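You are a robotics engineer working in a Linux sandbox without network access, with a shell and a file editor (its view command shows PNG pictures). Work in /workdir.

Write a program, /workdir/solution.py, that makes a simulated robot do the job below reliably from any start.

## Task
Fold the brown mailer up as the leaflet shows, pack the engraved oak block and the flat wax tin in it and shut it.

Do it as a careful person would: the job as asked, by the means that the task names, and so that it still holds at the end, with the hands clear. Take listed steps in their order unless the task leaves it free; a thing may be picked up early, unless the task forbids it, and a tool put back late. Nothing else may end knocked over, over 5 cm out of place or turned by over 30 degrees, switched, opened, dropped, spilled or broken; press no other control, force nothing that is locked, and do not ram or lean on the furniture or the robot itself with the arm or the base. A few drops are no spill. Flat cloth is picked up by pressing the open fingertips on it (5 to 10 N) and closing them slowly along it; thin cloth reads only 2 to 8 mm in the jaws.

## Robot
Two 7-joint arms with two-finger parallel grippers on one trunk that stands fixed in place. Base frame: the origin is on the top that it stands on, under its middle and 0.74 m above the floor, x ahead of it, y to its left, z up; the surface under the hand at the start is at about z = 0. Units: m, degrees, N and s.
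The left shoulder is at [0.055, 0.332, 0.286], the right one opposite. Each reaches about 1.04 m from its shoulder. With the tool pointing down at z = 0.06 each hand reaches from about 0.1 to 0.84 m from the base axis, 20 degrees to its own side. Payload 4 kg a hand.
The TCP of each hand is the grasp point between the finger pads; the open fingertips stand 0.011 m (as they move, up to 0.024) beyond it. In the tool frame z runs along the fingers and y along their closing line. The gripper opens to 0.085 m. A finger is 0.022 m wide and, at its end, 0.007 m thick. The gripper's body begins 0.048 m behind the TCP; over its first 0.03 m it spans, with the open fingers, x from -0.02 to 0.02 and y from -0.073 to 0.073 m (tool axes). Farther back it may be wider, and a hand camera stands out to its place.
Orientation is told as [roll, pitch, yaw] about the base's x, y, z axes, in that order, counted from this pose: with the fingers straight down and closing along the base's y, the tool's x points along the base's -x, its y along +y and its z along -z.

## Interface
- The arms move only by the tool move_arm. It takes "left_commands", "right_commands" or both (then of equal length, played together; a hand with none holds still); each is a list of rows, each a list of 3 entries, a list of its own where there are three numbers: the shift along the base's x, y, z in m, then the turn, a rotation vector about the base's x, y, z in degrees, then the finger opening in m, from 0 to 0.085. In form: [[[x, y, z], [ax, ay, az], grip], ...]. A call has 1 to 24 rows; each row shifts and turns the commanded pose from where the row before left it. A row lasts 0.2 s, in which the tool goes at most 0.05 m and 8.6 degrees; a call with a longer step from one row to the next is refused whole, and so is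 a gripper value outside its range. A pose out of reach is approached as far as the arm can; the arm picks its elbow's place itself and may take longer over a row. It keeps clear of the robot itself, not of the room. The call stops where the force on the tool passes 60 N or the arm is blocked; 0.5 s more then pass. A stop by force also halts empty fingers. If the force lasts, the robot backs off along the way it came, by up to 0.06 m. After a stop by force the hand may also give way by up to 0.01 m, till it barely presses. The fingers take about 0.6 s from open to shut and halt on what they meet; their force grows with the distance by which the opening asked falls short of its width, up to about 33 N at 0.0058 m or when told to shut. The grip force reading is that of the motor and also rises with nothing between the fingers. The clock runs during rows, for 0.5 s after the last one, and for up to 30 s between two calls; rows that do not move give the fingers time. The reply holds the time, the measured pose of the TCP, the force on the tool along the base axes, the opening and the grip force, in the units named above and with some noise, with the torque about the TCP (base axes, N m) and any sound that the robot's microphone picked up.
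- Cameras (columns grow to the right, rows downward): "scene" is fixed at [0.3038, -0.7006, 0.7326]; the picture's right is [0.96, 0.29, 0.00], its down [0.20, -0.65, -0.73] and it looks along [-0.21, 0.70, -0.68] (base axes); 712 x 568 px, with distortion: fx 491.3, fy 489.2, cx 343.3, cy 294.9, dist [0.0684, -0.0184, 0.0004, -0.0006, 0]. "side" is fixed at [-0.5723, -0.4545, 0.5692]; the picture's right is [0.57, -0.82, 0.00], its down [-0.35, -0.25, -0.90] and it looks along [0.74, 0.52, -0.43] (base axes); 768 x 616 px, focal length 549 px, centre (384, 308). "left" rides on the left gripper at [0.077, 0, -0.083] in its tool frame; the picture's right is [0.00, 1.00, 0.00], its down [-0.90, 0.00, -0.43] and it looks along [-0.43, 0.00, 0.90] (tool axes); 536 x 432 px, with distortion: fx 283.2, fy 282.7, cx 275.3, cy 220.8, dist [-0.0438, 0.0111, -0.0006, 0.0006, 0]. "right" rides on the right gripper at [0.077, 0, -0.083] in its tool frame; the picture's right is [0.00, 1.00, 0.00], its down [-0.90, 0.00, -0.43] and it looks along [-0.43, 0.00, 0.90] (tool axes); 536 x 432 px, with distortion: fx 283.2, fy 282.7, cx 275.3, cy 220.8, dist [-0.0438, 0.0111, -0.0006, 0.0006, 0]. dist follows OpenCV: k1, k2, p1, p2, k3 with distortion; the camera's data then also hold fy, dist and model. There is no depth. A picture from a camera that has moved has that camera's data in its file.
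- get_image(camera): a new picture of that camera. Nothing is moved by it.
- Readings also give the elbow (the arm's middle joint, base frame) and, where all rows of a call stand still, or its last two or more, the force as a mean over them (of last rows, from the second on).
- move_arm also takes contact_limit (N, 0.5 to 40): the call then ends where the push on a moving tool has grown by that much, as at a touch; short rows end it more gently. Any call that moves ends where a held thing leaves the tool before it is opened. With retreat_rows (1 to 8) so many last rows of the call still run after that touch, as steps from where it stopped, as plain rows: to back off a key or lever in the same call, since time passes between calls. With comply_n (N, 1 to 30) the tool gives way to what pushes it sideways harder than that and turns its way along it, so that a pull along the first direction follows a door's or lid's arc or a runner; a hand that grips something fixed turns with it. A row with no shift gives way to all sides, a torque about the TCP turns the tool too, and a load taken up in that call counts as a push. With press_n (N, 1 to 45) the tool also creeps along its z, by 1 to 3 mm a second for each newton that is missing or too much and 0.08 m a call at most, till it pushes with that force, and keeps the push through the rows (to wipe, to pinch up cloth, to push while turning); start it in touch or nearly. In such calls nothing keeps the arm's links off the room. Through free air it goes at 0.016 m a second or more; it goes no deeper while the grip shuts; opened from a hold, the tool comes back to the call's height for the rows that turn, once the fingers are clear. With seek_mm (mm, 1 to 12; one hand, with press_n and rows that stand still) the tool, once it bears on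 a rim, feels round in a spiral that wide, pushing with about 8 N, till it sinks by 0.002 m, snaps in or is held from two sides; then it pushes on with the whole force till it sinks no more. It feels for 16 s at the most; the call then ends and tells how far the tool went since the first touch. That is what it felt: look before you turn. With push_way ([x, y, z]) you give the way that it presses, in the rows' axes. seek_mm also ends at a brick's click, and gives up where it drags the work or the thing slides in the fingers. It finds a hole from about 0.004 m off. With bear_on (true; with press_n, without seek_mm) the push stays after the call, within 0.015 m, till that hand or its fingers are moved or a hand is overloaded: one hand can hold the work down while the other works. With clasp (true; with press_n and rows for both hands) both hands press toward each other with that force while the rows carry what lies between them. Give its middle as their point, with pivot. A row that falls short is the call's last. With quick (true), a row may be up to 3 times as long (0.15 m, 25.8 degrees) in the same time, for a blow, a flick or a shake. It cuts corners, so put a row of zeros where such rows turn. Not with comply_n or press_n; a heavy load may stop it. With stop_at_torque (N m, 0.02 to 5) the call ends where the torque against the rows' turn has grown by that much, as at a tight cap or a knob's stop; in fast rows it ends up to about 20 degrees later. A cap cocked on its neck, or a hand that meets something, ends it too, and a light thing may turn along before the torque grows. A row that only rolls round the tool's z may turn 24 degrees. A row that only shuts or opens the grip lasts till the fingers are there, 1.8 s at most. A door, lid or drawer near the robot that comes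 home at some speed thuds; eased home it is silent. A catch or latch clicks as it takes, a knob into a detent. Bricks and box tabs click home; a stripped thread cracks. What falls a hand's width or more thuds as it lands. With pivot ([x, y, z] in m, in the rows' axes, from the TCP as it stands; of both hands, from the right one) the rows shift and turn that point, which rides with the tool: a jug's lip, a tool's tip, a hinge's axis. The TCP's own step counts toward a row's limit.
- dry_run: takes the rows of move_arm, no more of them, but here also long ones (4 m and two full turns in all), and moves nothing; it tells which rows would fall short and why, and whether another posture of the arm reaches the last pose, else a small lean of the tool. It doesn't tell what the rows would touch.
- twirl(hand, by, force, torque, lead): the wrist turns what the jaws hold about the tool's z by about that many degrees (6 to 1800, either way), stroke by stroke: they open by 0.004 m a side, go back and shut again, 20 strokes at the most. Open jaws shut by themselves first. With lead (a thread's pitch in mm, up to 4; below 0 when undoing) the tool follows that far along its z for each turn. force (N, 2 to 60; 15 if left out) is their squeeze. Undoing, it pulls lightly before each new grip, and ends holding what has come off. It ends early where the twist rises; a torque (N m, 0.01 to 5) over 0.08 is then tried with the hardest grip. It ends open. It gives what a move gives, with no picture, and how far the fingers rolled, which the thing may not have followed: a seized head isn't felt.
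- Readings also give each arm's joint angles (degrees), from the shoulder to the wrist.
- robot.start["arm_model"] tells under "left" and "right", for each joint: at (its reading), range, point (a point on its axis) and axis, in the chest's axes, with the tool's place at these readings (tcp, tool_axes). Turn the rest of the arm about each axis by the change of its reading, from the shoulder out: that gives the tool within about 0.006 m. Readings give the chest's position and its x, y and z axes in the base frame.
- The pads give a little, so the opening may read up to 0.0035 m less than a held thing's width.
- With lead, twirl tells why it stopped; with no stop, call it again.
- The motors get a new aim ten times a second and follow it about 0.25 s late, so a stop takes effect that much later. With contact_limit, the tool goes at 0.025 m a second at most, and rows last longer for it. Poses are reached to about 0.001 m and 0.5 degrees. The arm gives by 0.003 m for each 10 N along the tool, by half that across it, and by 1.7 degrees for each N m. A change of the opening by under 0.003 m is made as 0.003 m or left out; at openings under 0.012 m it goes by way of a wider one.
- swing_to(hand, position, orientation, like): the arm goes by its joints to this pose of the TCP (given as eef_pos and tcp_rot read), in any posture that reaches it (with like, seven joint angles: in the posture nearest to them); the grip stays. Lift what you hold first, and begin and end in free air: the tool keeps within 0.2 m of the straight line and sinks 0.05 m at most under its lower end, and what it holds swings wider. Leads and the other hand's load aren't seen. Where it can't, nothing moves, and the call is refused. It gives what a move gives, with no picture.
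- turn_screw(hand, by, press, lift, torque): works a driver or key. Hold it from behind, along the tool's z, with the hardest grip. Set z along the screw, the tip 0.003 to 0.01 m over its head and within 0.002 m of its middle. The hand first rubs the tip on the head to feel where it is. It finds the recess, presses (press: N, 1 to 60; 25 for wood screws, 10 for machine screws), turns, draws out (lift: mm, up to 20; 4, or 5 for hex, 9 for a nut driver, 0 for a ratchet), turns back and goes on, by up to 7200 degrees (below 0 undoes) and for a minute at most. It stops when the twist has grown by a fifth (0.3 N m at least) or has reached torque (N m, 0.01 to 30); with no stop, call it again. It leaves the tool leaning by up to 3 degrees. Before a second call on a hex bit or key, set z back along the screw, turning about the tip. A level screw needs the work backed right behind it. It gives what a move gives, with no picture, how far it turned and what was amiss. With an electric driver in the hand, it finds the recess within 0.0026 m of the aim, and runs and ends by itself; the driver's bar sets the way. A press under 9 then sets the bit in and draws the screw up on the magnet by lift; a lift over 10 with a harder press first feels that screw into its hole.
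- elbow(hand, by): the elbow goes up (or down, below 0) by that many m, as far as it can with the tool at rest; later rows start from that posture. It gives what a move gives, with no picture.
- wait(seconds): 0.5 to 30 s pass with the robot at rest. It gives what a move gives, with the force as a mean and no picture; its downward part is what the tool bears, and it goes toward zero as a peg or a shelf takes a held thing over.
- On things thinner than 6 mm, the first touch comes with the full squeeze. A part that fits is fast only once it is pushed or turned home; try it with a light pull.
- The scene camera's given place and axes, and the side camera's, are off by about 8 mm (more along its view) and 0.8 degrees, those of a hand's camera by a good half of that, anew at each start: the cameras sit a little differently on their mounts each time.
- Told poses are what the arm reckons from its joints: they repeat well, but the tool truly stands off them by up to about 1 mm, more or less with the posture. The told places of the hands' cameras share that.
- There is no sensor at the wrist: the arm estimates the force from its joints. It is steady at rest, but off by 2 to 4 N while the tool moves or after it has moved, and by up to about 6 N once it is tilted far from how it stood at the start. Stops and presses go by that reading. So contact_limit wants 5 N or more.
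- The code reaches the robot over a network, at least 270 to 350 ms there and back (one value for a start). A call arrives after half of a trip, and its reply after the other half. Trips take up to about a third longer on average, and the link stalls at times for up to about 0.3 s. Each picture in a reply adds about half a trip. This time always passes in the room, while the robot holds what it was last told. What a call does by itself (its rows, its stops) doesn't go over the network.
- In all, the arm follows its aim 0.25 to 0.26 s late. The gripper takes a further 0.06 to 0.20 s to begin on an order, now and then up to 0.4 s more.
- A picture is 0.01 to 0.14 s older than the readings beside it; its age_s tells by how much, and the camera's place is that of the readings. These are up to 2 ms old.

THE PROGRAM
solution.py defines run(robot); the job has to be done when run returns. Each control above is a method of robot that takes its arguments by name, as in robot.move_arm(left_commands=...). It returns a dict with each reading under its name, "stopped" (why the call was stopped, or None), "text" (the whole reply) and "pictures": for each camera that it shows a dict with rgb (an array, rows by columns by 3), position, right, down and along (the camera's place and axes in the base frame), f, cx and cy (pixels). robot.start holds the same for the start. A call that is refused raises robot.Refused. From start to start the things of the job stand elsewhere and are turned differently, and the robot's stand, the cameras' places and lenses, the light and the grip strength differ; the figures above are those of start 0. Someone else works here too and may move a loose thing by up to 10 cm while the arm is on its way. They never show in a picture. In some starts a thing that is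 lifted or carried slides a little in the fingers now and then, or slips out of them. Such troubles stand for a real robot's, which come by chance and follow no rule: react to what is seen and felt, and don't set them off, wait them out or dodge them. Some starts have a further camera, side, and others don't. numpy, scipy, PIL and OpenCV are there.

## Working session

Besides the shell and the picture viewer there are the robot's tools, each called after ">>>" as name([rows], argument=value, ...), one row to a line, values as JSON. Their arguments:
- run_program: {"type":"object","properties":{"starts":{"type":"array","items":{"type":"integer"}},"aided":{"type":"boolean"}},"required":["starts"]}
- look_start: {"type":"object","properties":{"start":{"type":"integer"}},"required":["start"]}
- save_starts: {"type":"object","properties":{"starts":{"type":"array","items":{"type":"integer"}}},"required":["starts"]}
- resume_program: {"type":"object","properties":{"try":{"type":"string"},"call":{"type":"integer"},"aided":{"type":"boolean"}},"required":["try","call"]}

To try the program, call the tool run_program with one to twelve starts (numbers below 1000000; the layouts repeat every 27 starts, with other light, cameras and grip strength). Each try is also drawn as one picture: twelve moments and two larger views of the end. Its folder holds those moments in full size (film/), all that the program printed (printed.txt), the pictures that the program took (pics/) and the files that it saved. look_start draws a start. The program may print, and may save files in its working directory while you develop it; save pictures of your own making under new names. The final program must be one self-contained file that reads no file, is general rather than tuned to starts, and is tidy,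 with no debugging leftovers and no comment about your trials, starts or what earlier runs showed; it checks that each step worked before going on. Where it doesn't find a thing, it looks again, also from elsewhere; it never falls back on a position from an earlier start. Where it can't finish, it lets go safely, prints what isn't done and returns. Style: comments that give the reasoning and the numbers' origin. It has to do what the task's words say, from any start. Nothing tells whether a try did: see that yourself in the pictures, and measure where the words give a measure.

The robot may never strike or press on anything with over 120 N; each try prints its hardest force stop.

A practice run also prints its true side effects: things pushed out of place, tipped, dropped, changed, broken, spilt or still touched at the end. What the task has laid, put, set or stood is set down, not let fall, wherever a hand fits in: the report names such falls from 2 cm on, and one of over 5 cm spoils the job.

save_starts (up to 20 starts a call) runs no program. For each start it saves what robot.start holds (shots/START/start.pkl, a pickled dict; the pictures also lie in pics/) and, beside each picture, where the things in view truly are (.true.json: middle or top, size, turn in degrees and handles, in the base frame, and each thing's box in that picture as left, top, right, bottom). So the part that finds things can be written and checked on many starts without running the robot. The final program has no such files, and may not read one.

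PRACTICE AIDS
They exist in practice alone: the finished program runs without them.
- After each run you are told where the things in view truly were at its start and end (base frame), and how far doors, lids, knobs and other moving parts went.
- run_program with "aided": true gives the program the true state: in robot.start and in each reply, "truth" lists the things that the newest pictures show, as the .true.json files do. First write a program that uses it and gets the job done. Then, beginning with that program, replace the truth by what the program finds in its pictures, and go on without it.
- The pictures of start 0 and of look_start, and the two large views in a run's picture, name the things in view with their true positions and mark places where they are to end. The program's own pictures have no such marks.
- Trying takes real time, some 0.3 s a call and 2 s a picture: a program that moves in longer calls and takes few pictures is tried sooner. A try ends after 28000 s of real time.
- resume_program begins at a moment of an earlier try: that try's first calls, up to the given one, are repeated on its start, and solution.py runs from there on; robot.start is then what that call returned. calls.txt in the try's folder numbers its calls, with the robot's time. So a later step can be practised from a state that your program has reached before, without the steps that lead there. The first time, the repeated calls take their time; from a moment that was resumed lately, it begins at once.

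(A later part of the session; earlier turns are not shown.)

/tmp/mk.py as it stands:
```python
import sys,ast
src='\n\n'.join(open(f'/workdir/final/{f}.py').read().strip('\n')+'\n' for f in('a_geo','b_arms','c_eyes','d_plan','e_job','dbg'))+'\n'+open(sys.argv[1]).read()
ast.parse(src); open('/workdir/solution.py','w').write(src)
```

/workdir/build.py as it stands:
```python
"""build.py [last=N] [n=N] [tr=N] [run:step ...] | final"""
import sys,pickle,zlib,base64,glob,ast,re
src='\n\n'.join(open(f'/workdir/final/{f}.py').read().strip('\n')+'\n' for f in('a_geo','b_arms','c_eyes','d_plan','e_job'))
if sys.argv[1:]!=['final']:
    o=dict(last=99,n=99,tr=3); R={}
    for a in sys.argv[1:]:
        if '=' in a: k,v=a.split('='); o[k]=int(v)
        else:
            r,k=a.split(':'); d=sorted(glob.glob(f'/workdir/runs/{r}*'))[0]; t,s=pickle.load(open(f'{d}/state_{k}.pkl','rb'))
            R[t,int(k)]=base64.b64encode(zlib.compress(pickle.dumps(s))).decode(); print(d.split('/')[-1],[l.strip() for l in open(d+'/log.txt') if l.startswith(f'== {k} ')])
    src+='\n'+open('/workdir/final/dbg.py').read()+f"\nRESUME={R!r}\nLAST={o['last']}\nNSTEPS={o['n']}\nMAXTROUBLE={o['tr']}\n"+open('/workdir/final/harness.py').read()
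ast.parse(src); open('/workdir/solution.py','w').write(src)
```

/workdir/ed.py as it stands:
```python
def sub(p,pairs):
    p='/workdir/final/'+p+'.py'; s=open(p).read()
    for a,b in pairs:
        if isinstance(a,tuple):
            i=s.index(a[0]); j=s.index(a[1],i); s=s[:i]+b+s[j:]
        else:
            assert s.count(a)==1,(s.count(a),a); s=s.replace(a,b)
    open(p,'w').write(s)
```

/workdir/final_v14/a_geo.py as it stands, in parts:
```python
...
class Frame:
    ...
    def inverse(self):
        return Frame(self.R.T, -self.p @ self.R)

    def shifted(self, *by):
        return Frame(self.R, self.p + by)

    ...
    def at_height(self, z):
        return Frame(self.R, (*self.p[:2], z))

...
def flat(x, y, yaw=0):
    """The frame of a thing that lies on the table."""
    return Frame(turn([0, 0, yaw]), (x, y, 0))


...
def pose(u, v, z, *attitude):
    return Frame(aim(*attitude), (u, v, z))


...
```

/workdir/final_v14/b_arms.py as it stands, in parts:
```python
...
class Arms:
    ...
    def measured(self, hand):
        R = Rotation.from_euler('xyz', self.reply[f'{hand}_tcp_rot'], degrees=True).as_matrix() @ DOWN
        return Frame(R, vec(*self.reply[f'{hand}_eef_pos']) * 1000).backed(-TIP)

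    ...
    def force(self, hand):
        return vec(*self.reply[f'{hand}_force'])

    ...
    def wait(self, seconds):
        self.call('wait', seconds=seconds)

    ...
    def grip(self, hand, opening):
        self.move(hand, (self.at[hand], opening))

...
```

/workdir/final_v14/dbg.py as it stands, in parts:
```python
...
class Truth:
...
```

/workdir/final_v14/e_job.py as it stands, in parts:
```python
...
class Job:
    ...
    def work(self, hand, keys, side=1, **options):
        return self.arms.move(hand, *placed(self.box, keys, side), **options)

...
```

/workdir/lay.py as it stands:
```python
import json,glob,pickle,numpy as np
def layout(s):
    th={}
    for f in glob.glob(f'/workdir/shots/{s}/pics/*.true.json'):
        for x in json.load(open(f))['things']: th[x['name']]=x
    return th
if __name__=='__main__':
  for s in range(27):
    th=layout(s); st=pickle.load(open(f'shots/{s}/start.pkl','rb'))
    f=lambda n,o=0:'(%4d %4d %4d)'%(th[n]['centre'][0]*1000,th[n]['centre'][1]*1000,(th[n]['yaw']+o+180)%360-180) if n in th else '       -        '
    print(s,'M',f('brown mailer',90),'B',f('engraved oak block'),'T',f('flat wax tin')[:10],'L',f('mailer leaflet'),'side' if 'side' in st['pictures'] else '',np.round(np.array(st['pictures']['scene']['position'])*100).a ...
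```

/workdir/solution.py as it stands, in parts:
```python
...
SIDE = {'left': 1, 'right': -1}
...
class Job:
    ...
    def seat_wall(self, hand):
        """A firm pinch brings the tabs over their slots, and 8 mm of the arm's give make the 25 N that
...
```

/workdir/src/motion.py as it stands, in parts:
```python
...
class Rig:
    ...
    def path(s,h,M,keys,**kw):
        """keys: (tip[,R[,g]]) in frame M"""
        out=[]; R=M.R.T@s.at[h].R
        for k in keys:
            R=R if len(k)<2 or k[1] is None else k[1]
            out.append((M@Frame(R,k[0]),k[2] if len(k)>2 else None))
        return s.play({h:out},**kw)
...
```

>>> resume_program(try="106_start828", call=230, aided=true)

```text
start 828: the program ran to its end; ended at 763 s after 90 calls; force stops 0; side effects: sample mailer front is still touched; picture: runs/108_start828/film.png
truly, at the start (base frame, m): brown mailer middle [0.213, 0.086, 0.002], turned -98.0 degrees; engraved oak block middle [0.358, 0.3, 0.01], turned 38.0 degrees; brown mailer inside top [0.217, 0.086, 0.003], turned -98.0 degrees; flat wax tin middle [0.078, -0.214, 0.01], turned -113.0 degrees; brown mailer right lid wing middle [0.384, -0.055, 0.002], turned to 0.0 degrees (shut 90.0, open 0.0); brown mailer lid middle [0.4, 0.061, 0.002], turned to -0.0 degrees (shut 90.0, open 0.0); brown mailer right back ear middle [0.289, -0.053, 0.002], turned to 0.0 degrees (shut 90.0, open 0.0); brown mailer back wall middle [0.307, 0.074, 0.002], turned to -0.0 degrees (shut 90.0, open 0.0); brown mailer tuck flap middle [0.489, 0.049, 0.002], turned to -0.0 degrees (shut 90.0, open 0.0); brown mailer right outer wall middle [0.194, -0.049, 0.002], turned to 0.0 degrees (shut 90.0, open 0.0); brown mailer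 left lid wing middle [0.416, 0.177, 0.002], turned to 0.0 degrees (shut 90.0, open 0.0); brown mailer right wall top middle [0.189, -0.086, 0.002], turned to 0.0 degrees (shut 90.0, open 0.0); brown mailer left back ear middle [0.323, 0.2, 0.002], turned to 0.0 degrees (shut 90.0, open 0.0); brown mailer right inner wall middle [0.185, -0.122, 0.002], turned to 0.0 degrees (shut 90.0, open 0.0); mailer leaflet middle [0.43, -0.322, 0.133], turned -99.0 degrees; brown mailer left inner wall middle [0.241, 0.295, 0.002], turned to 0.0 degrees (shut 90.0, open 0.0)
truly, at the end (base frame, m): brown mailer middle [0.231, 0.07, 0.002], turned -90.0 degrees; engraved oak block middle [0.273, 0.485, 0.01], turned 45.0 degrees; brown mailer inside top [0.235, 0.07, 0.003], turned -90.0 degrees; flat wax tin middle [0.16, 0.57, 0.01], turned -127.0 degrees; brown mailer front wall middle [0.169, 0.07, 0.035], turned to 90.0 degrees (shut 90.0, open 0.0); brown mailer right wall top middle [0.231, -0.03, 0.069], turned to 89.6 degrees (shut 90.0, open 0.0); brown mailer left front ear middle [0.197, 0.173, 0.034], turned to 85.0 degrees (shut 90.0, open 0.0); brown mailer right inner wall middle [0.231, -0.026, 0.036], turned to 89.8 degrees (shut 90.0, open 0.0); brown mailer right outer wall middle [0.231, -0.033, 0.035], turned to 89.6 degrees (shut 90.0, open 0.0); brown mailer right back ear middle [0.266, -0.03, 0.035], turned to 89.5 degrees (shut 90.0, open 0.0); brown mailer right front ear middle [0.197, -0.03, 0.034], turned to 89.5 degrees (shut 90.0, open 0.0); brown mailer right lid wing middle [0.335, -0.047, 0.113], turned to -0.0 degrees (shut 90.0, open 0.0); brown mailer left back ear middle [0.266, 0.173, 0.035], turned to 83.3 degrees (shut 90.0, open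 0.0); brown mailer left outer wall middle [0.231, 0.207, 0.002], turned to 0.4 degrees (shut 90.0, open 0.0); brown mailer back wall middle [0.293, 0.07, 0.035], turned to 88.2 degrees (shut 90.0, open 0.0); brown mailer lid middle [0.335, 0.07, 0.113], turned to -40.5 degrees (shut 90.0, open 0.0)
truly, parts that move: brown mailer right lid wing turns from 90 (shut) to 0 (open) degrees: 0 at the start, 0 to 0 on the way, -0 at the end; brown mailer lid turns from 90 (shut) to 0 (open) degrees: -0 at the start, -40.5 to -0 on the way, -40.5 at the end; brown mailer right back ear turns from 90 (shut) to 0 (open) degrees: 0 at the start, 0 to 90 on the way, 89.5 at the end; brown mailer back wall turns from 90 (shut) to 0 (open) degrees: -0 at the start, -0 to 88.2 on the way, 88.2 at the end; brown mailer tuck flap turns from 90 (shut) to 0 (open) degrees: -0 at the start, -0 to -0 on the way, -0 at the end; brown mailer right outer wall turns from 90 (shut) to 0 (open) degrees: 0 at the start, 0 to 90.4 on the way, 89.6 at the end; brown mailer left lid wing turns from 90 (shut) to 0 (open) degrees: 0 at the start, 0 to 0 on the way, 0 at the end; brown mailer right wall top turns from 90 (shut) to 0 (open) degrees: 0 at the start, 0 to 90.7 on the way, 89.6 at the end
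0.0,0.0) mom [0.25, -0.22, -0.16]
True
press r 706.3 [  0.3 -91.8  70. ] F [-2.6 -2.4 13.2] g 0.0 q [77, 26, 22, 123, -17, 34, -42] 
    off [ 0.  -0.9 -4.5] [ 0.2  0.1 -0. ] top 84.5 94.8 90.4 clicks 2 (230.8,70.2,0.0) mom [0.25, -0.29, 0.03]
press r 710.4 [  0.4 -91.6  69.5] F [-3.6 -3.9 20.6] g 0.0 q [77, 26, 22, 123, -17, 34, -42] 
    off [ 0.1 -1.2 -8. ] [ 0.3 -0.   0. ] top 87.4 92.9 90.4 clicks 2 (230.8,70.2,0.0) mom [0.2, -0.28, 0.04]
up r 714.4 [ -0.3 -94.   89.8] F [-1.2 -1.6 -1.4] g 0.0 q [78, 23, 24, 121, -15, 38, -45] 
    off [-0.3  1.   0.2] [-0.2 -0.1  0.1] top 86.3 93.0 89.6 clicks 2 (230.8,70.0,0.0) mom [0.09, -0.28, -0.17]
True
press r 722.3 [ -0.4 -90.2  69.3] F [-3.3 -1.8 12.8] g 0.0 q [77, 26, 22, 122, -17, 35, -43] 
    off [ 0.2 -0.6 -4.2] [ 0.1  0.  -0.1] top 86.3 93.0 90.0 clicks 2 (230.8,70.2,0.0) mom [0.02, -0.13, 0.03]
press r 726.4 [ -0.1 -89.8  68.4] F [-3.1 -3.  19.3] g 0.0 q [77, 26, 22, 122, -17, 34, -43] 
    off [ 0.5 -1.1 -7.3] [ 0.2  0.  -0.1] top 87.5 92.8 90.4 clicks 2 (230.8,70.2,0.0) mom [-0.05, -0.21, 0.02]
up r 730.2 [  0.4 -92.   90. ] F [-2.4 -0.9 -0.1] g 0.0 q [78, 23, 23, 122, -14, 38, -45] 
    off [ 0.4  1.  -0. ] [ 0.1  0.3 -0. ] top 86.5 92.9 89.6 clicks 2 (230.8,70.0,0.0) mom [0.0, -0.5, -0.17]
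True
press r 737.9 [  0.4 -88.2  67.4] F [-2.3 -0.7  8.5] g 0.0 q [77, 26, 21, 123, -17, 34, -44] 
    off [-0.6 -0.7 -3.3] [ 0.1  0.1 -0. ] top 86.5 92.9 89.6 clicks 2 (230.8,70.0,0.0) mom [0.29, -0.4, 0.06]
press r 742.0 [  0.6 -86.6  64.2] F [-1.5  1.6  9.6] g 0.0 q [77, 27, 21, 123, -17, 33, -43] 
    off [-0.4 -2.2 -4.1] [ 0.3  0.2 -0.1] top 87.6 92.4 89.6 clicks 2 (230.6,69.6,0.0) mom [0.18, -0.26, 0.1]
up r 746.1 [ -0.6 -90.1  89.9] F [-2.  -2.  -0.9] g 0.0 q [78, 23, 23, 121, -14, 39, -45] 
    off [-0.6  1.1  0.1] [-0.2 -0.3 -0.1] top 87.1 92.2 89.6 clicks 2 (230.8,70.2,0.0) mom [0.2, -0.36, -0.07]
True
press r 753.8 [ -0.9 -86.6  67. ] F [-1.2 -0.9  8.3] g 0.0 q [76, 26, 21, 122, -16, 34, -44] 
    off [ 0.7 -1.  -3.5] [ 0.1  0.  -0.1] top 87.1 92.3 90.0 clicks 2 (231.2,70.2,0.0) mom [-0.06, 0.03, 0.18]
press r 757.8 [ -0.6 -85.8  63.8] F [-2.4 -0.3 12. ] g 0.0 q [76, 27, 20, 122, -17, 34, -44] 
    off [ 1.  -1.9 -4.3] [ 0.2  0.1 -0.1] top 90.7 89.7 89.6 clicks 2 (231.2,69.8,0.0) mom [0.07, -0.1, 0.13]
up r 761.8 [  0.9 -87.4  90.1] F [-1.1 -1.5 -0.3] g 0.0 q [78, 23, 22, 121, -14, 38, -46] 
    off [ 0.9  0.4 -0.1] [ 0.1  0.2 -0.2] top 89.6 89.8 89.6 clicks 2 (230.8,70.2,0.0) mom [0.31, -0.26, -0.04]
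```

```bash
cd /workdir && cp solution_106.py solution.py; cat runs/108*/printed.txt | cut -c1-130
```

```text
(231.2,68.4,-1.0)
start r 662.7 [ -0.  -93.3  15.5] F [-1.2  1.4  0.1] g 17.6 q [75, 34, 21, 125, -28, 25, -33] 
    off [0. 0. 0.] [0. 0. 0.] top 56.2 109.4 89.5 clicks 0 (230.8,68.6,-1.0) mom [-0.04, -0.15, -0.2]
f r 677.7 [ 28.6 -97.7  10.9] F [-2.6 -1.  27.5] g 9.7 q [110, 44, 41, 136, -4, 3, -75] 
    off [ 3.5 -2.3 -9.4] [ 0.3 -0.9  0.3] top 84.6 95.7 89.7 clicks 2 (230.6,69.4,0.0) mom [-0.16, 0.62, 0.24]
h r 682.5 [ -0.1 -98.1 131. ] F [-0.2 -1.3  0.1] g 39.9 q [81, 18, 27, 119, -11, 45, -47] 
    off [-0.1  0.1 -1. ] [ 0.1  0.1 -0.4] top 84.7 94.7 89.6 clicks 2 (230.8,70.0,0.0) mom [-0.12, 0.03, -0.17]
True
press r 690.4 [ -0.1 -95.   69.9] F [-3.6 -2.5 14.8] g 0.0 q [77, 25, 22, 123, -17, 34, -42] 
    off [-0.1 -0.9 -4.5] [ 0.3 -0.  -0. ] top 84.6 94.7 90.4 clicks 2 (230.8,70.2,0.0) mom [0.22, -0.21, 0.1]
press r 694.5 [ -0.1 -94.8  69.7] F [-3.3 -4.1 25. ] g 0.0 q [77, 25, 22, 123, -17, 34, -42] 
    off [-0.1 -1.1 -8.3] [ 0.4  0.1 -0. ] top 85.7 94.6 90.4 clicks 2 (230.8,70.2,0.0) mom [0.15, -0.22, 0.1]
up r 698.4 [ -0.4 -96.7  89.7] F [-1.5 -1.3  0. ] g 0.0 q [78, 23, 24, 122, -15, 38, -44] 
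    off [-0.4  0.7  0.3] [0.2 0.  0.1] top 84.5 94.8 89.6 clicks 2 (230.8,70.0,0.0) mom [0.25, -0.22, -0.16]
True
press r 706.3 [  0.3 -91.8  70. ] F [-2.6 -2.4 13.2] g 0.0 q [77, 26, 22, 123, -17, 34, -42] 
    off [ 0.  -0.9 -4.5] [ 0.2  0.1 -0. ] top 84.5 94.8 90.4 clicks 2 (230.8,70.2,0.0) mom [0.25, -0.29, 0.03]
press r 710.4 [  0.4 -91.6  69.5] F [-3.6 -3.9 20.6] g 0.0 q [77, 26, 22, 123, -17, 34, -42] 
    off [ 0.1 -1.2 -8. ] [ 0.3 -0.   0. ] top 87.4 92.9 90.4 clicks 2 (230.8,70.2,0.0) mom [0.2, -0.28, 0.04]
up r 714.4 [ -0.3 -94.   89.8] F [-1.2 -1.6 -1.4] g 0.0 q [78, 23, 24, 121, -15, 38, -45] 
    off [-0.3  1.   0.2] [-0.2 -0.1  0.1] top 86.3 93.0 89.6 clicks 2 (230.8,70.0,0.0) mom [0.09, -0.28, -0.17]
True
press r 722.3 [ -0.4 -90.2  69.3] F [-3.3 -1.8 12.8] g 0.0 q [77, 26, 22, 122, -17, 35, -43] 
    off [ 0.2 -0.6 -4.2] [ 0.1  0.  -0.1] top 86.3 93.0 90.0 clicks 2 (230.8,70.2,0.0) mom [0.02, -0.13, 0.03]
press r 726.4 [ -0.1 -89.8  68.4] F [-3.1 -3.  19.3] g 0.0 q [77, 26, 22, 122, -17, 34, -43] 
    off [ 0.5 -1.1 -7.3] [ 0.2  0.  -0.1] top 87.5 92.8 90.4 clicks 2 (230.8,70.2,0.0) mom [-0.05, -0.21, 0.02]
up r 730.2 [  0.4 -92.   90. ] F [-2.4 -0.9 -0.1] g 0.0 q [78, 23, 23, 122, -14, 38, -45] 
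    off [ 0.4  1.  -0. ] [ 0.1  0.3 -0. ] top 86.5 92.9 89.6 clicks 2 (230.8,70.0,0.0) mom [0.0, -0.5, -0.17]
True
press r 737.9 [  0.4 -88.2  67.4] F [-2.3 -0.7  8.5] g 0.0 q [77, 26, 21, 123, -17, 34, -44] 
    off [-0.6 -0.7 -3.3] [ 0.1  0.1 -0. ] top 86.5 92.9 89.6 clicks 2 (230.8,70.0,0.0) mom [0.29, -0.4, 0.06]
press r 742.0 [  0.6 -86.6  64.2] F [-1.5  1.6  9.6] g 0.0 q [77, 27, 21, 123, -17, 33, -43] 
    off [-0.4 -2.2 -4.1] [ 0.3  0.2 -0.1] top 87.6 92.4 89.6 clicks 2 (230.6,69.6,0.0) mom [0.18, -0.26, 0.1]
up r 746.1 [ -0.6 -90.1  89.9] F [-2.  -2.  -0.9] g 0.0 q [78, 23, 23, 121, -14, 39, -45] 
    off [-0.6  1.1  0.1] [-0.2 -0.3 -0.1] top 87.1 92.2 89.6 clicks 2 (230.8,70.2,0.0) mom [0.2, -0.36, -0.07]
True
press r 753.8 [ -0.9 -86.6  67. ] F [-1.2 -0.9  8.3] g 0.0 q [76, 26, 21, 122, -16, 34, -44] 
    off [ 0.7 -1.  -3.5] [ 0.1  0.  -0.1] top 87.1 92.3 90.0 clicks 2 (231.2,70.2,0.0) mom [-0.06, 0.03, 0.18]
press r 757.8 [ -0.6 -85.8  63.8] F [-2.4 -0.3 12. ] g 0.0 q [76, 27, 20, 122, -17, 34, -44] 
    off [ 1.  -1.9 -4.3] [ 0.2  0.1 -0.1] top 90.7 89.7 89.6 clicks 2 (231.2,69.8,0.0) mom [0.07, -0.1, 0.13]
up r 761.8 [  0.9 -87.4  90.1] F [-1.1 -1.5 -0.3] g 0.0 q [78, 23, 22, 121, -14, 38, -46] 
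    off [ 0.9  0.4 -0.1] [ 0.1  0.2 -0.2] top 89.6 89.8 89.6 clicks 2 (230.8,70.2,0.0) mom [0.31, -0.26, -0.04]
```

```bash
cd /workdir && cat > /tmp/s3.py <<'E'
def run(robot):
    job=Job(robot); arms=job.arms; T=Truth(robot)
    job.box=flat(232,66); hand='right'; side=-1
    def rep(tag):
        T('scene'); p=job.box.inverse()(arms.measured(hand).p)
        print(tag,p,'F',arms.force(hand),'H',arms.force('left'),'top',T.ang.get('right top'),T.ang.get('right inner'),'clicks',arms.clicks,fm(T.M))
    astride=pose(30,100,21,-28,0,0)
    job.work(hand,[(astride.shifted(0,-3,0),18)],side,step=8)
    job.work(hand,[(astride,0)],side)
    job.work(hand,[astride.at_height(13)],side,step=2)
    arms.grip(hand,9)
    job.work(hand,[astride.at_height(2.5)],side,step=2)
    arms.wait(2); rep('f')
    mid=side*job.box.inverse()(arms.measured(hand).p)[1]
    job.work(hand,[(astride.at_height(28),40)],side,step=5)
    v=mid-OFF
    job.work(hand,[pose(10,101,90,-10,0,0),(pose(0,v,90,0,0,0),0)],side); rep('over')
    for z in (66,62,58,54,50,45):
        job.work(hand,[pose(0,v,z,0,0,0)],side,step=4); rep(z)
    job.work(hand,[pose(0,v-2,130,0,0,0)],side); rep('up')
OFF=11
E
python3 /tmp/mk.py /tmp/s3.py
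```

```text
(no output)
```

>>> resume_program(try="106_start828", call=230, aided=true)

```text
start 828: the program ran to its end; ended at 695 s after 25 calls; force stops 0; side effects: sample mailer front is still touched; picture: runs/109_start828/film.png
truly, at the start (base frame, m): brown mailer middle [0.213, 0.086, 0.002], turned -98.0 degrees; engraved oak block middle [0.358, 0.3, 0.01], turned 38.0 degrees; brown mailer inside top [0.217, 0.086, 0.003], turned -98.0 degrees; flat wax tin middle [0.078, -0.214, 0.01], turned -113.0 degrees; brown mailer right lid wing middle [0.384, -0.055, 0.002], turned to 0.0 degrees (shut 90.0, open 0.0); brown mailer lid middle [0.4, 0.061, 0.002], turned to -0.0 degrees (shut 90.0, open 0.0); brown mailer right back ear middle [0.289, -0.053, 0.002], turned to 0.0 degrees (shut 90.0, open 0.0); brown mailer back wall middle [0.307, 0.074, 0.002], turned to -0.0 degrees (shut 90.0, open 0.0); brown mailer tuck flap middle [0.489, 0.049, 0.002], turned to -0.0 degrees (shut 90.0, open 0.0); brown mailer right outer wall middle [0.194, -0.049, 0.002], turned to 0.0 degrees (shut 90.0, open 0.0); brown mailer left lid wing middle [0.416, 0.177, 0.002], turned to 0.0 degrees (shut 90.0, open 0.0); brown mailer right wall top middle [0.189, -0.086, 0.002], turned to 0.0 degrees (shut 90.0, open 0.0); brown mailer left back ear middle [0.323, 0.2, 0.002], turned to 0.0 degrees (shut 90.0, open 0.0); brown mailer right inner wall middle [0.185, -0.122, 0.002], turned to 0.0 degrees (shut 90.0, open 0.0); mailer leaflet middle [0.43, -0.322, 0.133], turned -99.0 degrees; brown mailer left inner wall middle [0.241, 0.295, 0.002], turned to 0.0 degrees (shut 90.0, open 0.0)
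truly, at the end (base frame, m): brown mailer middle [0.232, 0.069, 0.002], turned -90.0 degrees; engraved oak block middle [0.273, 0.485, 0.01], turned 45.0 degrees; brown mailer inside top [0.236, 0.069, 0.003], turned -90.0 degrees; flat wax tin middle [0.16, 0.57, 0.01], turned -127.0 degrees; brown mailer front wall middle [0.171, 0.069, 0.035], turned to 89.6 degrees (shut 90.0, open 0.0); brown mailer left front ear middle [0.198, 0.171, 0.034], turned to 85.0 degrees (shut 90.0, open 0.0); brown mailer right wall top middle [0.233, -0.031, 0.069], turned to 93.1 degrees (shut 90.0, open 0.0); brown mailer left back ear middle [0.267, 0.172, 0.035], turned to 83.3 degrees (shut 90.0, open 0.0); brown mailer left outer wall middle [0.232, 0.206, 0.002], turned to 0.5 degrees (shut 90.0, open 0.0); brown mailer right lid wing middle [0.338, -0.048, 0.113], turned to -0.0 degrees (shut 90.0, open 0.0); brown mailer right inner wall middle [0.233, -0.027, 0.035], turned to 86.3 degrees (shut 90.0, open 0.0); brown mailer right outer wall middle [0.233, -0.035, 0.035], turned to 89.6 degrees (shut 90.0, open 0.0); brown mailer right back ear middle [0.268, -0.031, 0.035], turned to 89.5 degrees (shut 90.0, open 0.0); brown mailer right front ear middle [0.198, -0.031, 0.034], turned to 89.5 degrees (shut 90.0, open 0.0); brown mailer back wall middle [0.295, 0.069, 0.035], turned to 87.9 degrees (shut 90.0, open 0.0); brown mailer lid middle [0.337, 0.069, 0.113], turned to -40.5 degrees (shut 90.0, open 0.0)
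truly, parts that move: brown mailer right lid wing turns from 90 (shut) to 0 (open) degrees: 0 at the start, 0 to 0 on the way, -0 at the end; brown mailer lid turns from 90 (shut) to 0 (open) degrees: -0 at the start, -40.5 to -0 on the way, -40.5 at the end; brown mailer right back ear turns from 90 (shut) to 0 (open) degrees: 0 at the start, 0 to 90 on the way, 89.5 at the end; brown mailer back wall turns from 90 (shut) to 0 (open) degrees: -0 at the start, -0 to 87.9 on the way, 87.9 at the end; brown mailer tuck flap turns from 90 (shut) to 0 (open) degrees: -0 at the start, -0 to -0 on the way, -0 at the end; brown mailer right outer wall turns from 90 (shut) to 0 (open) degrees: 0 at the start, 0 to 90.4 on the way, 89.6 at the end; brown mailer left lid wing turns from 90 (shut) to 0 (open) degrees: 0 at the start, 0 to 0 on the way, 0 at the end; brown mailer right wall top turns from 90 (shut) to 0 (open) degrees: 0 at the start, 0 to 94.3 on the way, 93.1 at the end
f [ 28.5 -98.2  10.4] F [-3.4 -2.3 27.9] H [ 0.7 -1.1  1.3] top 84.3 96.1 clicks 2 (232.4,68.6,0.0)
over [  0.5 -87.4  89.8] F [-0.7 -1.3  0.5] H [ 1.4 -0.2  1.6] top 84.8 94.6 clicks 2 (232.4,69.0,0.0)
66 [  0.9 -87.1  65.1] F [-0.9 -1.4  2.3] H [ 1.2 -0.3  1.5] top 84.8 94.6 clicks 2 (232.2,68.8,0.0)
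62 [  0.7 -86.8  64.7] F [-2.7 -2.4  9.7] H [ 1.6 -0.7  0.9] top 84.8 94.6 clicks 2 (232.2,69.0,0.0)
58 [  0.7 -85.9  64.2] F [-2.8 -3.5 18. ] H [ 1.7 -0.5  0.3] top 86.8 93.6 clicks 2 (232.2,69.0,0.0)
54 [  0.5 -85.7  63.5] F [-3.8 -4.6 25.5] H [ 1.7 -0.2 -0.1] top 94.1 86.3 clicks 2 (232.2,69.0,0.0)
50 [  0.6 -85.6  63.4] F [-4.9 -6.5 35.8] H [ 1.7  0.4 -0.6] top 94.2 86.2 clicks 2 (232.2,69.0,0.0)
45 [  0.6 -85.5  63.3] F [-6.3 -8.5 48.4] H [ 1.7  0.5 -0.4] top 94.3 86.1 clicks 2 (232.2,69.0,0.0)
up [  0.8 -85.6 129.7] F [-1.3 -1.3 -0.3] H [0.8 0.3 1.4] top 93.1 86.3 clicks 2 (232.2,69.0,0.0)
```

```bash
cd /workdir && cp solution_106.py solution.py; cat runs/109*/printed.txt | cut -c1-150
```

```text
f [ 28.5 -98.2  10.4] F [-3.4 -2.3 27.9] H [ 0.7 -1.1  1.3] top 84.3 96.1 clicks 2 (232.4,68.6,0.0)
over [  0.5 -87.4  89.8] F [-0.7 -1.3  0.5] H [ 1.4 -0.2  1.6] top 84.8 94.6 clicks 2 (232.4,69.0,0.0)
66 [  0.9 -87.1  65.1] F [-0.9 -1.4  2.3] H [ 1.2 -0.3  1.5] top 84.8 94.6 clicks 2 (232.2,68.8,0.0)
62 [  0.7 -86.8  64.7] F [-2.7 -2.4  9.7] H [ 1.6 -0.7  0.9] top 84.8 94.6 clicks 2 (232.2,69.0,0.0)
58 [  0.7 -85.9  64.2] F [-2.8 -3.5 18. ] H [ 1.7 -0.5  0.3] top 86.8 93.6 clicks 2 (232.2,69.0,0.0)
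54 [  0.5 -85.7  63.5] F [-3.8 -4.6 25.5] H [ 1.7 -0.2 -0.1] top 94.1 86.3 clicks 2 (232.2,69.0,0.0)
50 [  0.6 -85.6  63.4] F [-4.9 -6.5 35.8] H [ 1.7  0.4 -0.6] top 94.2 86.2 clicks 2 (232.2,69.0,0.0)
45 [  0.6 -85.5  63.3] F [-6.3 -8.5 48.4] H [ 1.7  0.5 -0.4] top 94.3 86.1 clicks 2 (232.2,69.0,0.0)
up [  0.8 -85.6 129.7] F [-1.3 -1.3 -0.3] H [0.8 0.3 1.4] top 93.1 86.3 clicks 2 (232.2,69.0,0.0)
```

```bash
cd /workdir && cat > /tmp/p2.py <<'E'
import sys; sys.path.insert(0,'/workdir')
from ed import sub
sub('e_job',[('''        its palm, which meets the wall's top with the fingertips 15 mm up."""
''','''        its palm, which meets the wall's top with the fingertips 15 mm up.

        Returns how far out the fingers found the middle of the wall."""
'''),
('''                break
        self.work(hand, [(astride.at_height(28), 40)], side, step=5)
        self.work(hand, [pose(10, 101, 90, -10, 0, 0), pose(0, 98, 130, 0, 0, 0)], side)
''','''                break
        middle = side * self.box.inverse()(arms.measured(hand).p)[1]
        self.work(hand, [(astride.at_height(28), 40)], side, step=5)
        self.work(hand, [pose(10, 101, 90, -10, 0, 0), pose(0, 98, 130, 0, 0, 0)], side)
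        return middle

    def level_wall(self, hand, middle):
        """The palm stops on the outer wall, which may leave the inner one 1 mm proud.

        A finger thickens by a step 5 mm above its tip. With the shut tips just inside the wall that
        step bears on the inner wall alone, and 11 mm of the arm's give make nearly 30 N."""
        side, inside = SIDE[hand], pose(0, middle - 11, 130, 0, 0, 0)
        self.arms.grip(hand, 0)
        self.work(hand, [inside.at_height(76)], side)
        self.work(hand, [inside.at_height(53)], side, step=4)
        self.work(hand, [inside], side)
'''),
('''        self.seat_wall(hand)
''','''        middle = self.seat_wall(hand)
'''),
('''        self.loose = ['lid']

    def hold_by''','''        self.loose = ['lid']
        self.level_wall(hand, middle)

    def hold_by''')])
E
python3 /tmp/p2.py && python3 sim.py 0 3 2>&1 | grep -v swing | cut -c1-160; python3 build.py final && awk 'length>120{print FILENAME": "FNR": "length}' solution.py; cp solution.py solution_110.py; cp -r final final_v15; diff solution_106.py solution.py
```

```text
3 (196.0,-142.0,-161.0) block>[ 216. -552.] tin>[  20. -580.] pr25 pr-45 pl45 pr-45 block>box tin>box pr-55 pr-55 878 cpu5
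0 (201.3,154.9,-9.0) tin>[272. 484.] cage pr25 pr-45 pl45 pr-45 block>box tin>box pr-55 pr-55 877 cpu6
('crease the back wall', 'l', 'wall') (0, 0, array([259., 214.,  36.])) 2
('fold in the left ears', 'r', 'trunk') (-10, 0, array([124.,  23.,   5.])) 2
('crease the tuck', 'l', 'other') (-7, 0, array([359.,  85., 144.])) 2
1563c1563,1565
<         its palm, which meets the wall's top with the fingertips 15 mm up."""
---
>         its palm, which meets the wall's top with the fingertips 15 mm up.
> 
>         Returns how far out the fingers found the middle of the wall."""
1575a1578
>         middle = side * self.box.inverse()(arms.measured(hand).p)[1]
1577a1581,1592
>         return middle
> 
>     def level_wall(self, hand, middle):
>         """The palm stops on the outer wall, which may leave the inner one 1 mm proud.
> 
>         A finger thickens by a step 5 mm above its tip. With the shut tips just inside the wall that
>         step bears on the inner wall alone, and 11 mm of the arm's give make nearly 30 N."""
>         side, inside = SIDE[hand], pose(0, middle - 11, 130, 0, 0, 0)
>         self.arms.grip(hand, 0)
>         self.work(hand, [inside.at_height(76)], side)
>         self.work(hand, [inside.at_height(53)], side, step=4)
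>         self.work(hand, [inside], side)
1598c1613
<         self.seat_wall(hand)
---
>         middle = self.seat_wall(hand)
1602a1618
>         self.level_wall(hand, middle)
```

>>> run_program(starts=[1080,1081,1083,1084,1087,1088,1089,1093,1102,1103,1104,1105])

```text
start 1080: the program ran to its end; ended at 1285 s after 465 calls; force stops 0; side effects: none; picture: runs/110_start1080/film.png
truly, at the start (base frame, m): brown mailer middle [0.201, 0.155, 0.002], turned -99.0 degrees; engraved oak block middle [0.17, 0.595, 0.01], turned 96.0 degrees; brown mailer inside top [0.205, 0.154, 0.003], turned -99.0 degrees; flat wax tin middle [0.037, -0.109, 0.01], turned -10.0 degrees; brown mailer lid middle [0.388, 0.126, 0.002], turned to -0.0 degrees (shut 90.0, open 0.0); brown mailer right lid wing middle [0.37, 0.01, 0.002], turned to 0.0 degrees (shut 90.0, open 0.0); brown mailer back wall middle [0.295, 0.14, 0.002], turned to -0.0 degrees (shut 90.0, open 0.0); brown mailer right back ear middle [0.274, 0.014, 0.002], turned to 0.0 degrees (shut 90.0, open 0.0); brown mailer tuck flap middle [0.476, 0.112, 0.002], turned to -0.0 degrees (shut 90.0, open 0.0); brown mailer left lid wing middle [0.406, 0.241, 0.002], turned to 0.0 degrees (shut 90.0, open 0.0); brown mailer right outer wall middle [0.18, 0.019, 0.002], turned to 0.0 degrees (shut 90.0, open 0.0); brown mailer left back ear middle [0.314, 0.266, 0.002], turned to 0.0 degrees (shut 90.0, open 0.0); brown mailer right wall top middle [0.175, -0.017, 0.002], turned to 0.0 degrees (shut 90.0, open 0.0); brown mailer right inner wall middle [0.169, -0.053, 0.002], turned to 0.0 degrees (shut 90.0, open 0.0); mailer leaflet middle [0.431, -0.262, 0.133], turned -95.0 degrees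; brown mailer left outer wall middle [0.222, 0.29, 0.002], turned to 0.0 degrees (shut 90.0, open 0.0)
truly, at the end (base frame, m): brown mailer middle [0.211, 0.021, 0.002], turned -91.0 degrees; engraved oak block middle [0.218, -0.006, 0.013], turned 179.0 degrees; brown mailer inside top [0.215, 0.021, 0.003], turned -91.0 degrees; flat wax tin middle [0.207, 0.059, 0.013], turned 123.0 degrees; mailer leaflet middle [0.431, -0.262, 0.133], turned -95.0 degrees; brown mailer left wall top middle [0.212, 0.121, 0.069], turned to 90.5 degrees (shut 90.0, open 0.0); brown mailer right wall top middle [0.209, -0.079, 0.069], turned to 89.4 degrees (shut 90.0, open 0.0); brown mailer left back ear middle [0.246, 0.121, 0.033], turned to 89.6 degrees (shut 90.0, open 0.0); brown mailer left lid wing middle [0.212, 0.113, 0.043], turned to 89.1 degrees (shut 90.0, open 0.0); brown mailer left outer wall middle [0.212, 0.125, 0.035], turned to 89.6 degrees (shut 90.0, open 0.0); brown mailer left inner wall middle [0.212, 0.117, 0.035], turned to 88.9 degrees (shut 90.0, open 0.0); brown mailer left front ear middle [0.178, 0.122, 0.034], turned to 89.5 degrees (shut 90.0, open 0.0); brown mailer right back ear middle [0.243, -0.08, 0.033], turned to 89.6 degrees (shut 90.0, open 0.0); brown mailer right lid wing middle [0.209, -0.071, 0.043], turned to 89.1 degrees (shut 90.0, open 0.0); brown mailer right outer wall middle [0.209, -0.083, 0.035], turned to 89.6 degrees (shut 90.0, open 0.0); brown mailer right inner wall middle [0.209, -0.075, 0.036], turned to 90.0 degrees (shut 90.0, open 0.0)
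truly, parts that move: brown mailer lid turns from 90 (shut) to 0 (open) degrees: -0 at the start, -88.4 to 104.7 on the way, 89.4 at the end; brown mailer right lid wing turns from 90 (shut) to 0 (open) degrees: 0 at the start, 0 to 104 on the way, 89.1 at the end; brown mailer back wall turns from 90 (shut) to 0 (open) degrees: -0 at the start, -0.8 to 161.9 on the way, 91 at the end; brown mailer right back ear turns from 90 (shut) to 0 (open) degrees: 0 at the start, -77.3 to 146.1 on the way, 89.6 at the end; brown mailer tuck flap turns from 90 (shut) to 0 (open) degrees: -0 at the start, -0 to 110.4 on the way, 90.3 at the end; brown mailer left lid wing turns from 90 (shut) to 0 (open) degrees: 0 at the start, -1.3 to 105.6 on the way, 89.1 at the end; brown mailer right outer wall turns from 90 (shut) to 0 (open) degrees: 0 at the start, -0.6 to 90.4 on the way, 89.6 at the end; brown mailer left back ear turns from 90 (shut) to 0 (open) degrees: 0 at the start, -77.3 to 145 on the way, 89.6 at the end
The mailer is folded, packed and shut.

start 1081: the program ran to its end; ended at 1457 s after 513 calls; force stops 0; side effects: none; picture: runs/110_start1081/film.png
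truly, at the start (base frame, m): brown mailer middle [0.137, 0.046, 0.002], turned -87.0 degrees; engraved oak block middle [0.353, 0.367, 0.01], turned -67.0 degrees; brown mailer inside top [0.141, 0.046, 0.003], turned -87.0 degrees; flat wax tin middle [0.255, -0.182, 0.01], turned -105.0 degrees; brown mailer right lid wing middle [0.331, -0.062, 0.002], turned to 0.0 degrees (shut 90.0, open 0.0); brown mailer lid middle [0.325, 0.055, 0.002], turned to -0.0 degrees (shut 90.0, open 0.0); brown mailer tuck flap middle [0.415, 0.059, 0.002], turned to -0.0 degrees (shut 90.0, open 0.0); brown mailer right back ear middle [0.236, -0.077, 0.002], turned to 0.0 degrees (shut 90.0, open 0.0); mailer leaflet middle [0.437, -0.311, 0.133], turned -93.0 degrees; brown mailer back wall middle [0.232, 0.05, 0.002], turned to -0.0 degrees (shut 90.0, open 0.0); brown mailer left lid wing middle [0.32, 0.172, 0.002], turned to 0.0 degrees (shut 90.0, open 0.0); brown mailer right outer wall middle [0.143, -0.091, 0.002], turned to 0.0 degrees (shut 90.0, open 0.0); brown mailer right wall top middle [0.145, -0.128, 0.002], turned to 0.0 degrees (shut 90.0, open 0.0); brown mailer right inner wall middle [0.146, -0.164, 0.002], turned to 0.0 degrees (shut 90.0, open 0.0); brown mailer left back ear middle [0.224, 0.178, 0.002], turned to 0.0 degrees (shut 90.0, open 0.0)
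truly, at the end (base frame, m): brown mailer middle [0.211, 0.02, 0.002], turned -90.0 degrees; engraved oak block middle [0.22, -0.007, 0.013], turned -180.0 degrees; flat wax tin middle [0.206, 0.057, 0.013], turned 166.0 degrees; mailer leaflet middle [0.437, -0.311, 0.133], turned -93.0 degrees; brown mailer left wall top middle [0.211, 0.12, 0.068], turned to 91.6 degrees (shut 90.0, open 0.0); brown mailer right wall top middle [0.212, -0.08, 0.068], turned to 91.4 degrees (shut 90.0, open 0.0); brown mailer left back ear middle [0.244, 0.12, 0.033], turned to 89.6 degrees (shut 90.0, open 0.0); brown mailer left lid wing middle [0.211, 0.112, 0.042], turned to 89.1 degrees (shut 90.0, open 0.0); brown mailer left outer wall middle [0.211, 0.124, 0.035], turned to 89.6 degrees (shut 90.0, open 0.0); brown mailer left inner wall middle [0.211, 0.116, 0.035], turned to 87.8 degrees (shut 90.0, open 0.0); brown mailer left front ear middle [0.177, 0.12, 0.034], turned to 89.5 degrees (shut 90.0, open 0.0); brown mailer right lid wing middle [0.212, -0.072, 0.042], turned to 89.1 degrees (shut 90.0, open 0.0); brown mailer right outer wall middle [0.212, -0.084, 0.035], turned to 89.6 degrees (shut 90.0, open 0.0); brown mailer right inner wall middle [0.212, -0.076, 0.035], turned to 88.0 degrees (shut 90.0, open 0.0); brown mailer lid middle [0.212, 0.02, 0.067], turned to 90.4 degrees (shut 90.0, open 0.0); brown mailer right front ear middle [0.177, -0.08, 0.034], turned to 89.5 degrees (shut 90.0, open 0.0)
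truly, parts that move: brown mailer right lid wing turns from 90 (shut) to 0 (open) degrees: 0 at the start, 0 to 105.3 on the way, 89.1 at the end; brown mailer lid turns from 90 (shut) to 0 (open) degrees: -0 at the start, -87.1 to 106.7 on the way, 90.4 at the end; brown mailer tuck flap turns from 90 (shut) to 0 (open) degrees: -0 at the start, -0.7 to 115.6 on the way, 89.3 at the end; brown mailer right back ear turns from 90 (shut) to 0 (open) degrees: 0 at the start, -78 to 141.3 on the way, 89.6 at the end; brown mailer back wall turns from 90 (shut) to 0 (open) degrees: -0 at the start, -0.7 to 162.1 on the way, 90.9 at the end; brown mailer left lid wing turns from 90 (shut) to 0 (open) degrees: 0 at the start, -1.1 to 104.4 on the way, 89.1 at the end; brown mailer right outer wall turns from 90 (shut) to 0 (open) degrees: 0 at the start, -1.2 to 90.4 on the way, 89.6 at the end; brown mailer right wall top turns from 90 (shut) to 0 (open) degrees: 0 at the start, 0 to 94.1 on the way, 91.4 at the end
Trying to pack the block: the block is not in the fingers.
The mailer is folded, packed and shut.

start 1083: the program ran to its end; ended at 1276 s after 463 calls; force stops 0; side effects: none; picture: runs/110_start1083/film.png
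truly, at the start (base frame, m): brown mailer middle [0.196, -0.142, 0.002], turned 109.0 degrees; engraved oak block middle [0.207, -0.478, 0.01], turned -158.0 degrees; brown mailer inside top [0.192, -0.143, 0.003], turned 109.0 degrees; flat wax tin middle [0.05, 0.234, 0.01], turned -102.0 degrees; brown mailer right front ear middle [0.244, 0.009, 0.002], turned to -0.0 degrees (shut 90.0, open 0.0); brown mailer front wall middle [0.286, -0.111, 0.002], turned to 0.0 degrees (shut 90.0, open 0.0); brown mailer right outer wall middle [0.152, -0.012, 0.002], turned to 0.0 degrees (shut 90.0, open 0.0); brown mailer left front ear middle [0.326, -0.233, 0.002], turned to -0.0 degrees (shut 90.0, open 0.0); brown mailer right wall top middle [0.14, 0.023, 0.002], turned to 0.0 degrees (shut 90.0, open 0.0); brown mailer right inner wall middle [0.129, 0.057, 0.002], turned to 0.0 degrees (shut 90.0, open 0.0); brown mailer left outer wall middle [0.24, -0.272, 0.002], turned to 0.0 degrees (shut 90.0, open 0.0); brown mailer right back ear middle [0.066, -0.051, 0.002], turned to 0.0 degrees (shut 90.0, open 0.0); brown mailer back wall middle [0.106, -0.172, 0.002], turned to -0.0 degrees (shut 90.0, open 0.0); brown mailer left wall top middle [0.252, -0.307, 0.002], turned to 0.0 degrees (shut 90.0, open 0.0); brown mailer left inner wall middle [0.263, -0.341, 0.002], turned to 0.0 degrees (shut 90.0, open 0.0); brown mailer left back ear middle [0.148, -0.293, 0.002], turned to 0.0 degrees (shut 90.0, open 0.0)
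truly, at the end (base frame, m): brown mailer middle [0.211, 0.019, 0.002], turned -90.0 degrees; engraved oak block middle [0.217, -0.007, 0.013], turned 0.0 degrees; brown mailer inside top [0.215, 0.019, 0.003], turned -90.0 degrees; flat wax tin middle [0.203, 0.059, 0.013], turned 16.0 degrees; brown mailer left wall top middle [0.211, 0.12, 0.068], turned to 92.3 degrees (shut 90.0, open 0.0); brown mailer right wall top middle [0.211, -0.081, 0.069], turned to 90.2 degrees (shut 90.0, open 0.0); brown mailer left back ear middle [0.245, 0.119, 0.033], turned to 89.6 degrees (shut 90.0, open 0.0); brown mailer left lid wing middle [0.211, 0.112, 0.043], turned to 89.1 degrees (shut 90.0, open 0.0); brown mailer left outer wall middle [0.211, 0.123, 0.035], turned to 89.6 degrees (shut 90.0, open 0.0); brown mailer left inner wall middle [0.211, 0.116, 0.035], turned to 87.1 degrees (shut 90.0, open 0.0); brown mailer right back ear middle [0.244, -0.081, 0.033], turned to 89.6 degrees (shut 90.0, open 0.0); brown mailer left front ear middle [0.177, 0.12, 0.034], turned to 89.5 degrees (shut 90.0, open 0.0); brown mailer right lid wing middle [0.211, -0.073, 0.043], turned to 89.1 degrees (shut 90.0, open 0.0); brown mailer right outer wall middle [0.211, -0.084, 0.035], turned to 89.6 degrees (shut 90.0, open 0.0); brown mailer right inner wall middle [0.211, -0.077, 0.036], turned to 89.2 degrees (shut 90.0, open 0.0); brown mailer lid middle [0.211, 0.019, 0.068], turned to 89.4 degrees (shut 90.0, open 0.0)
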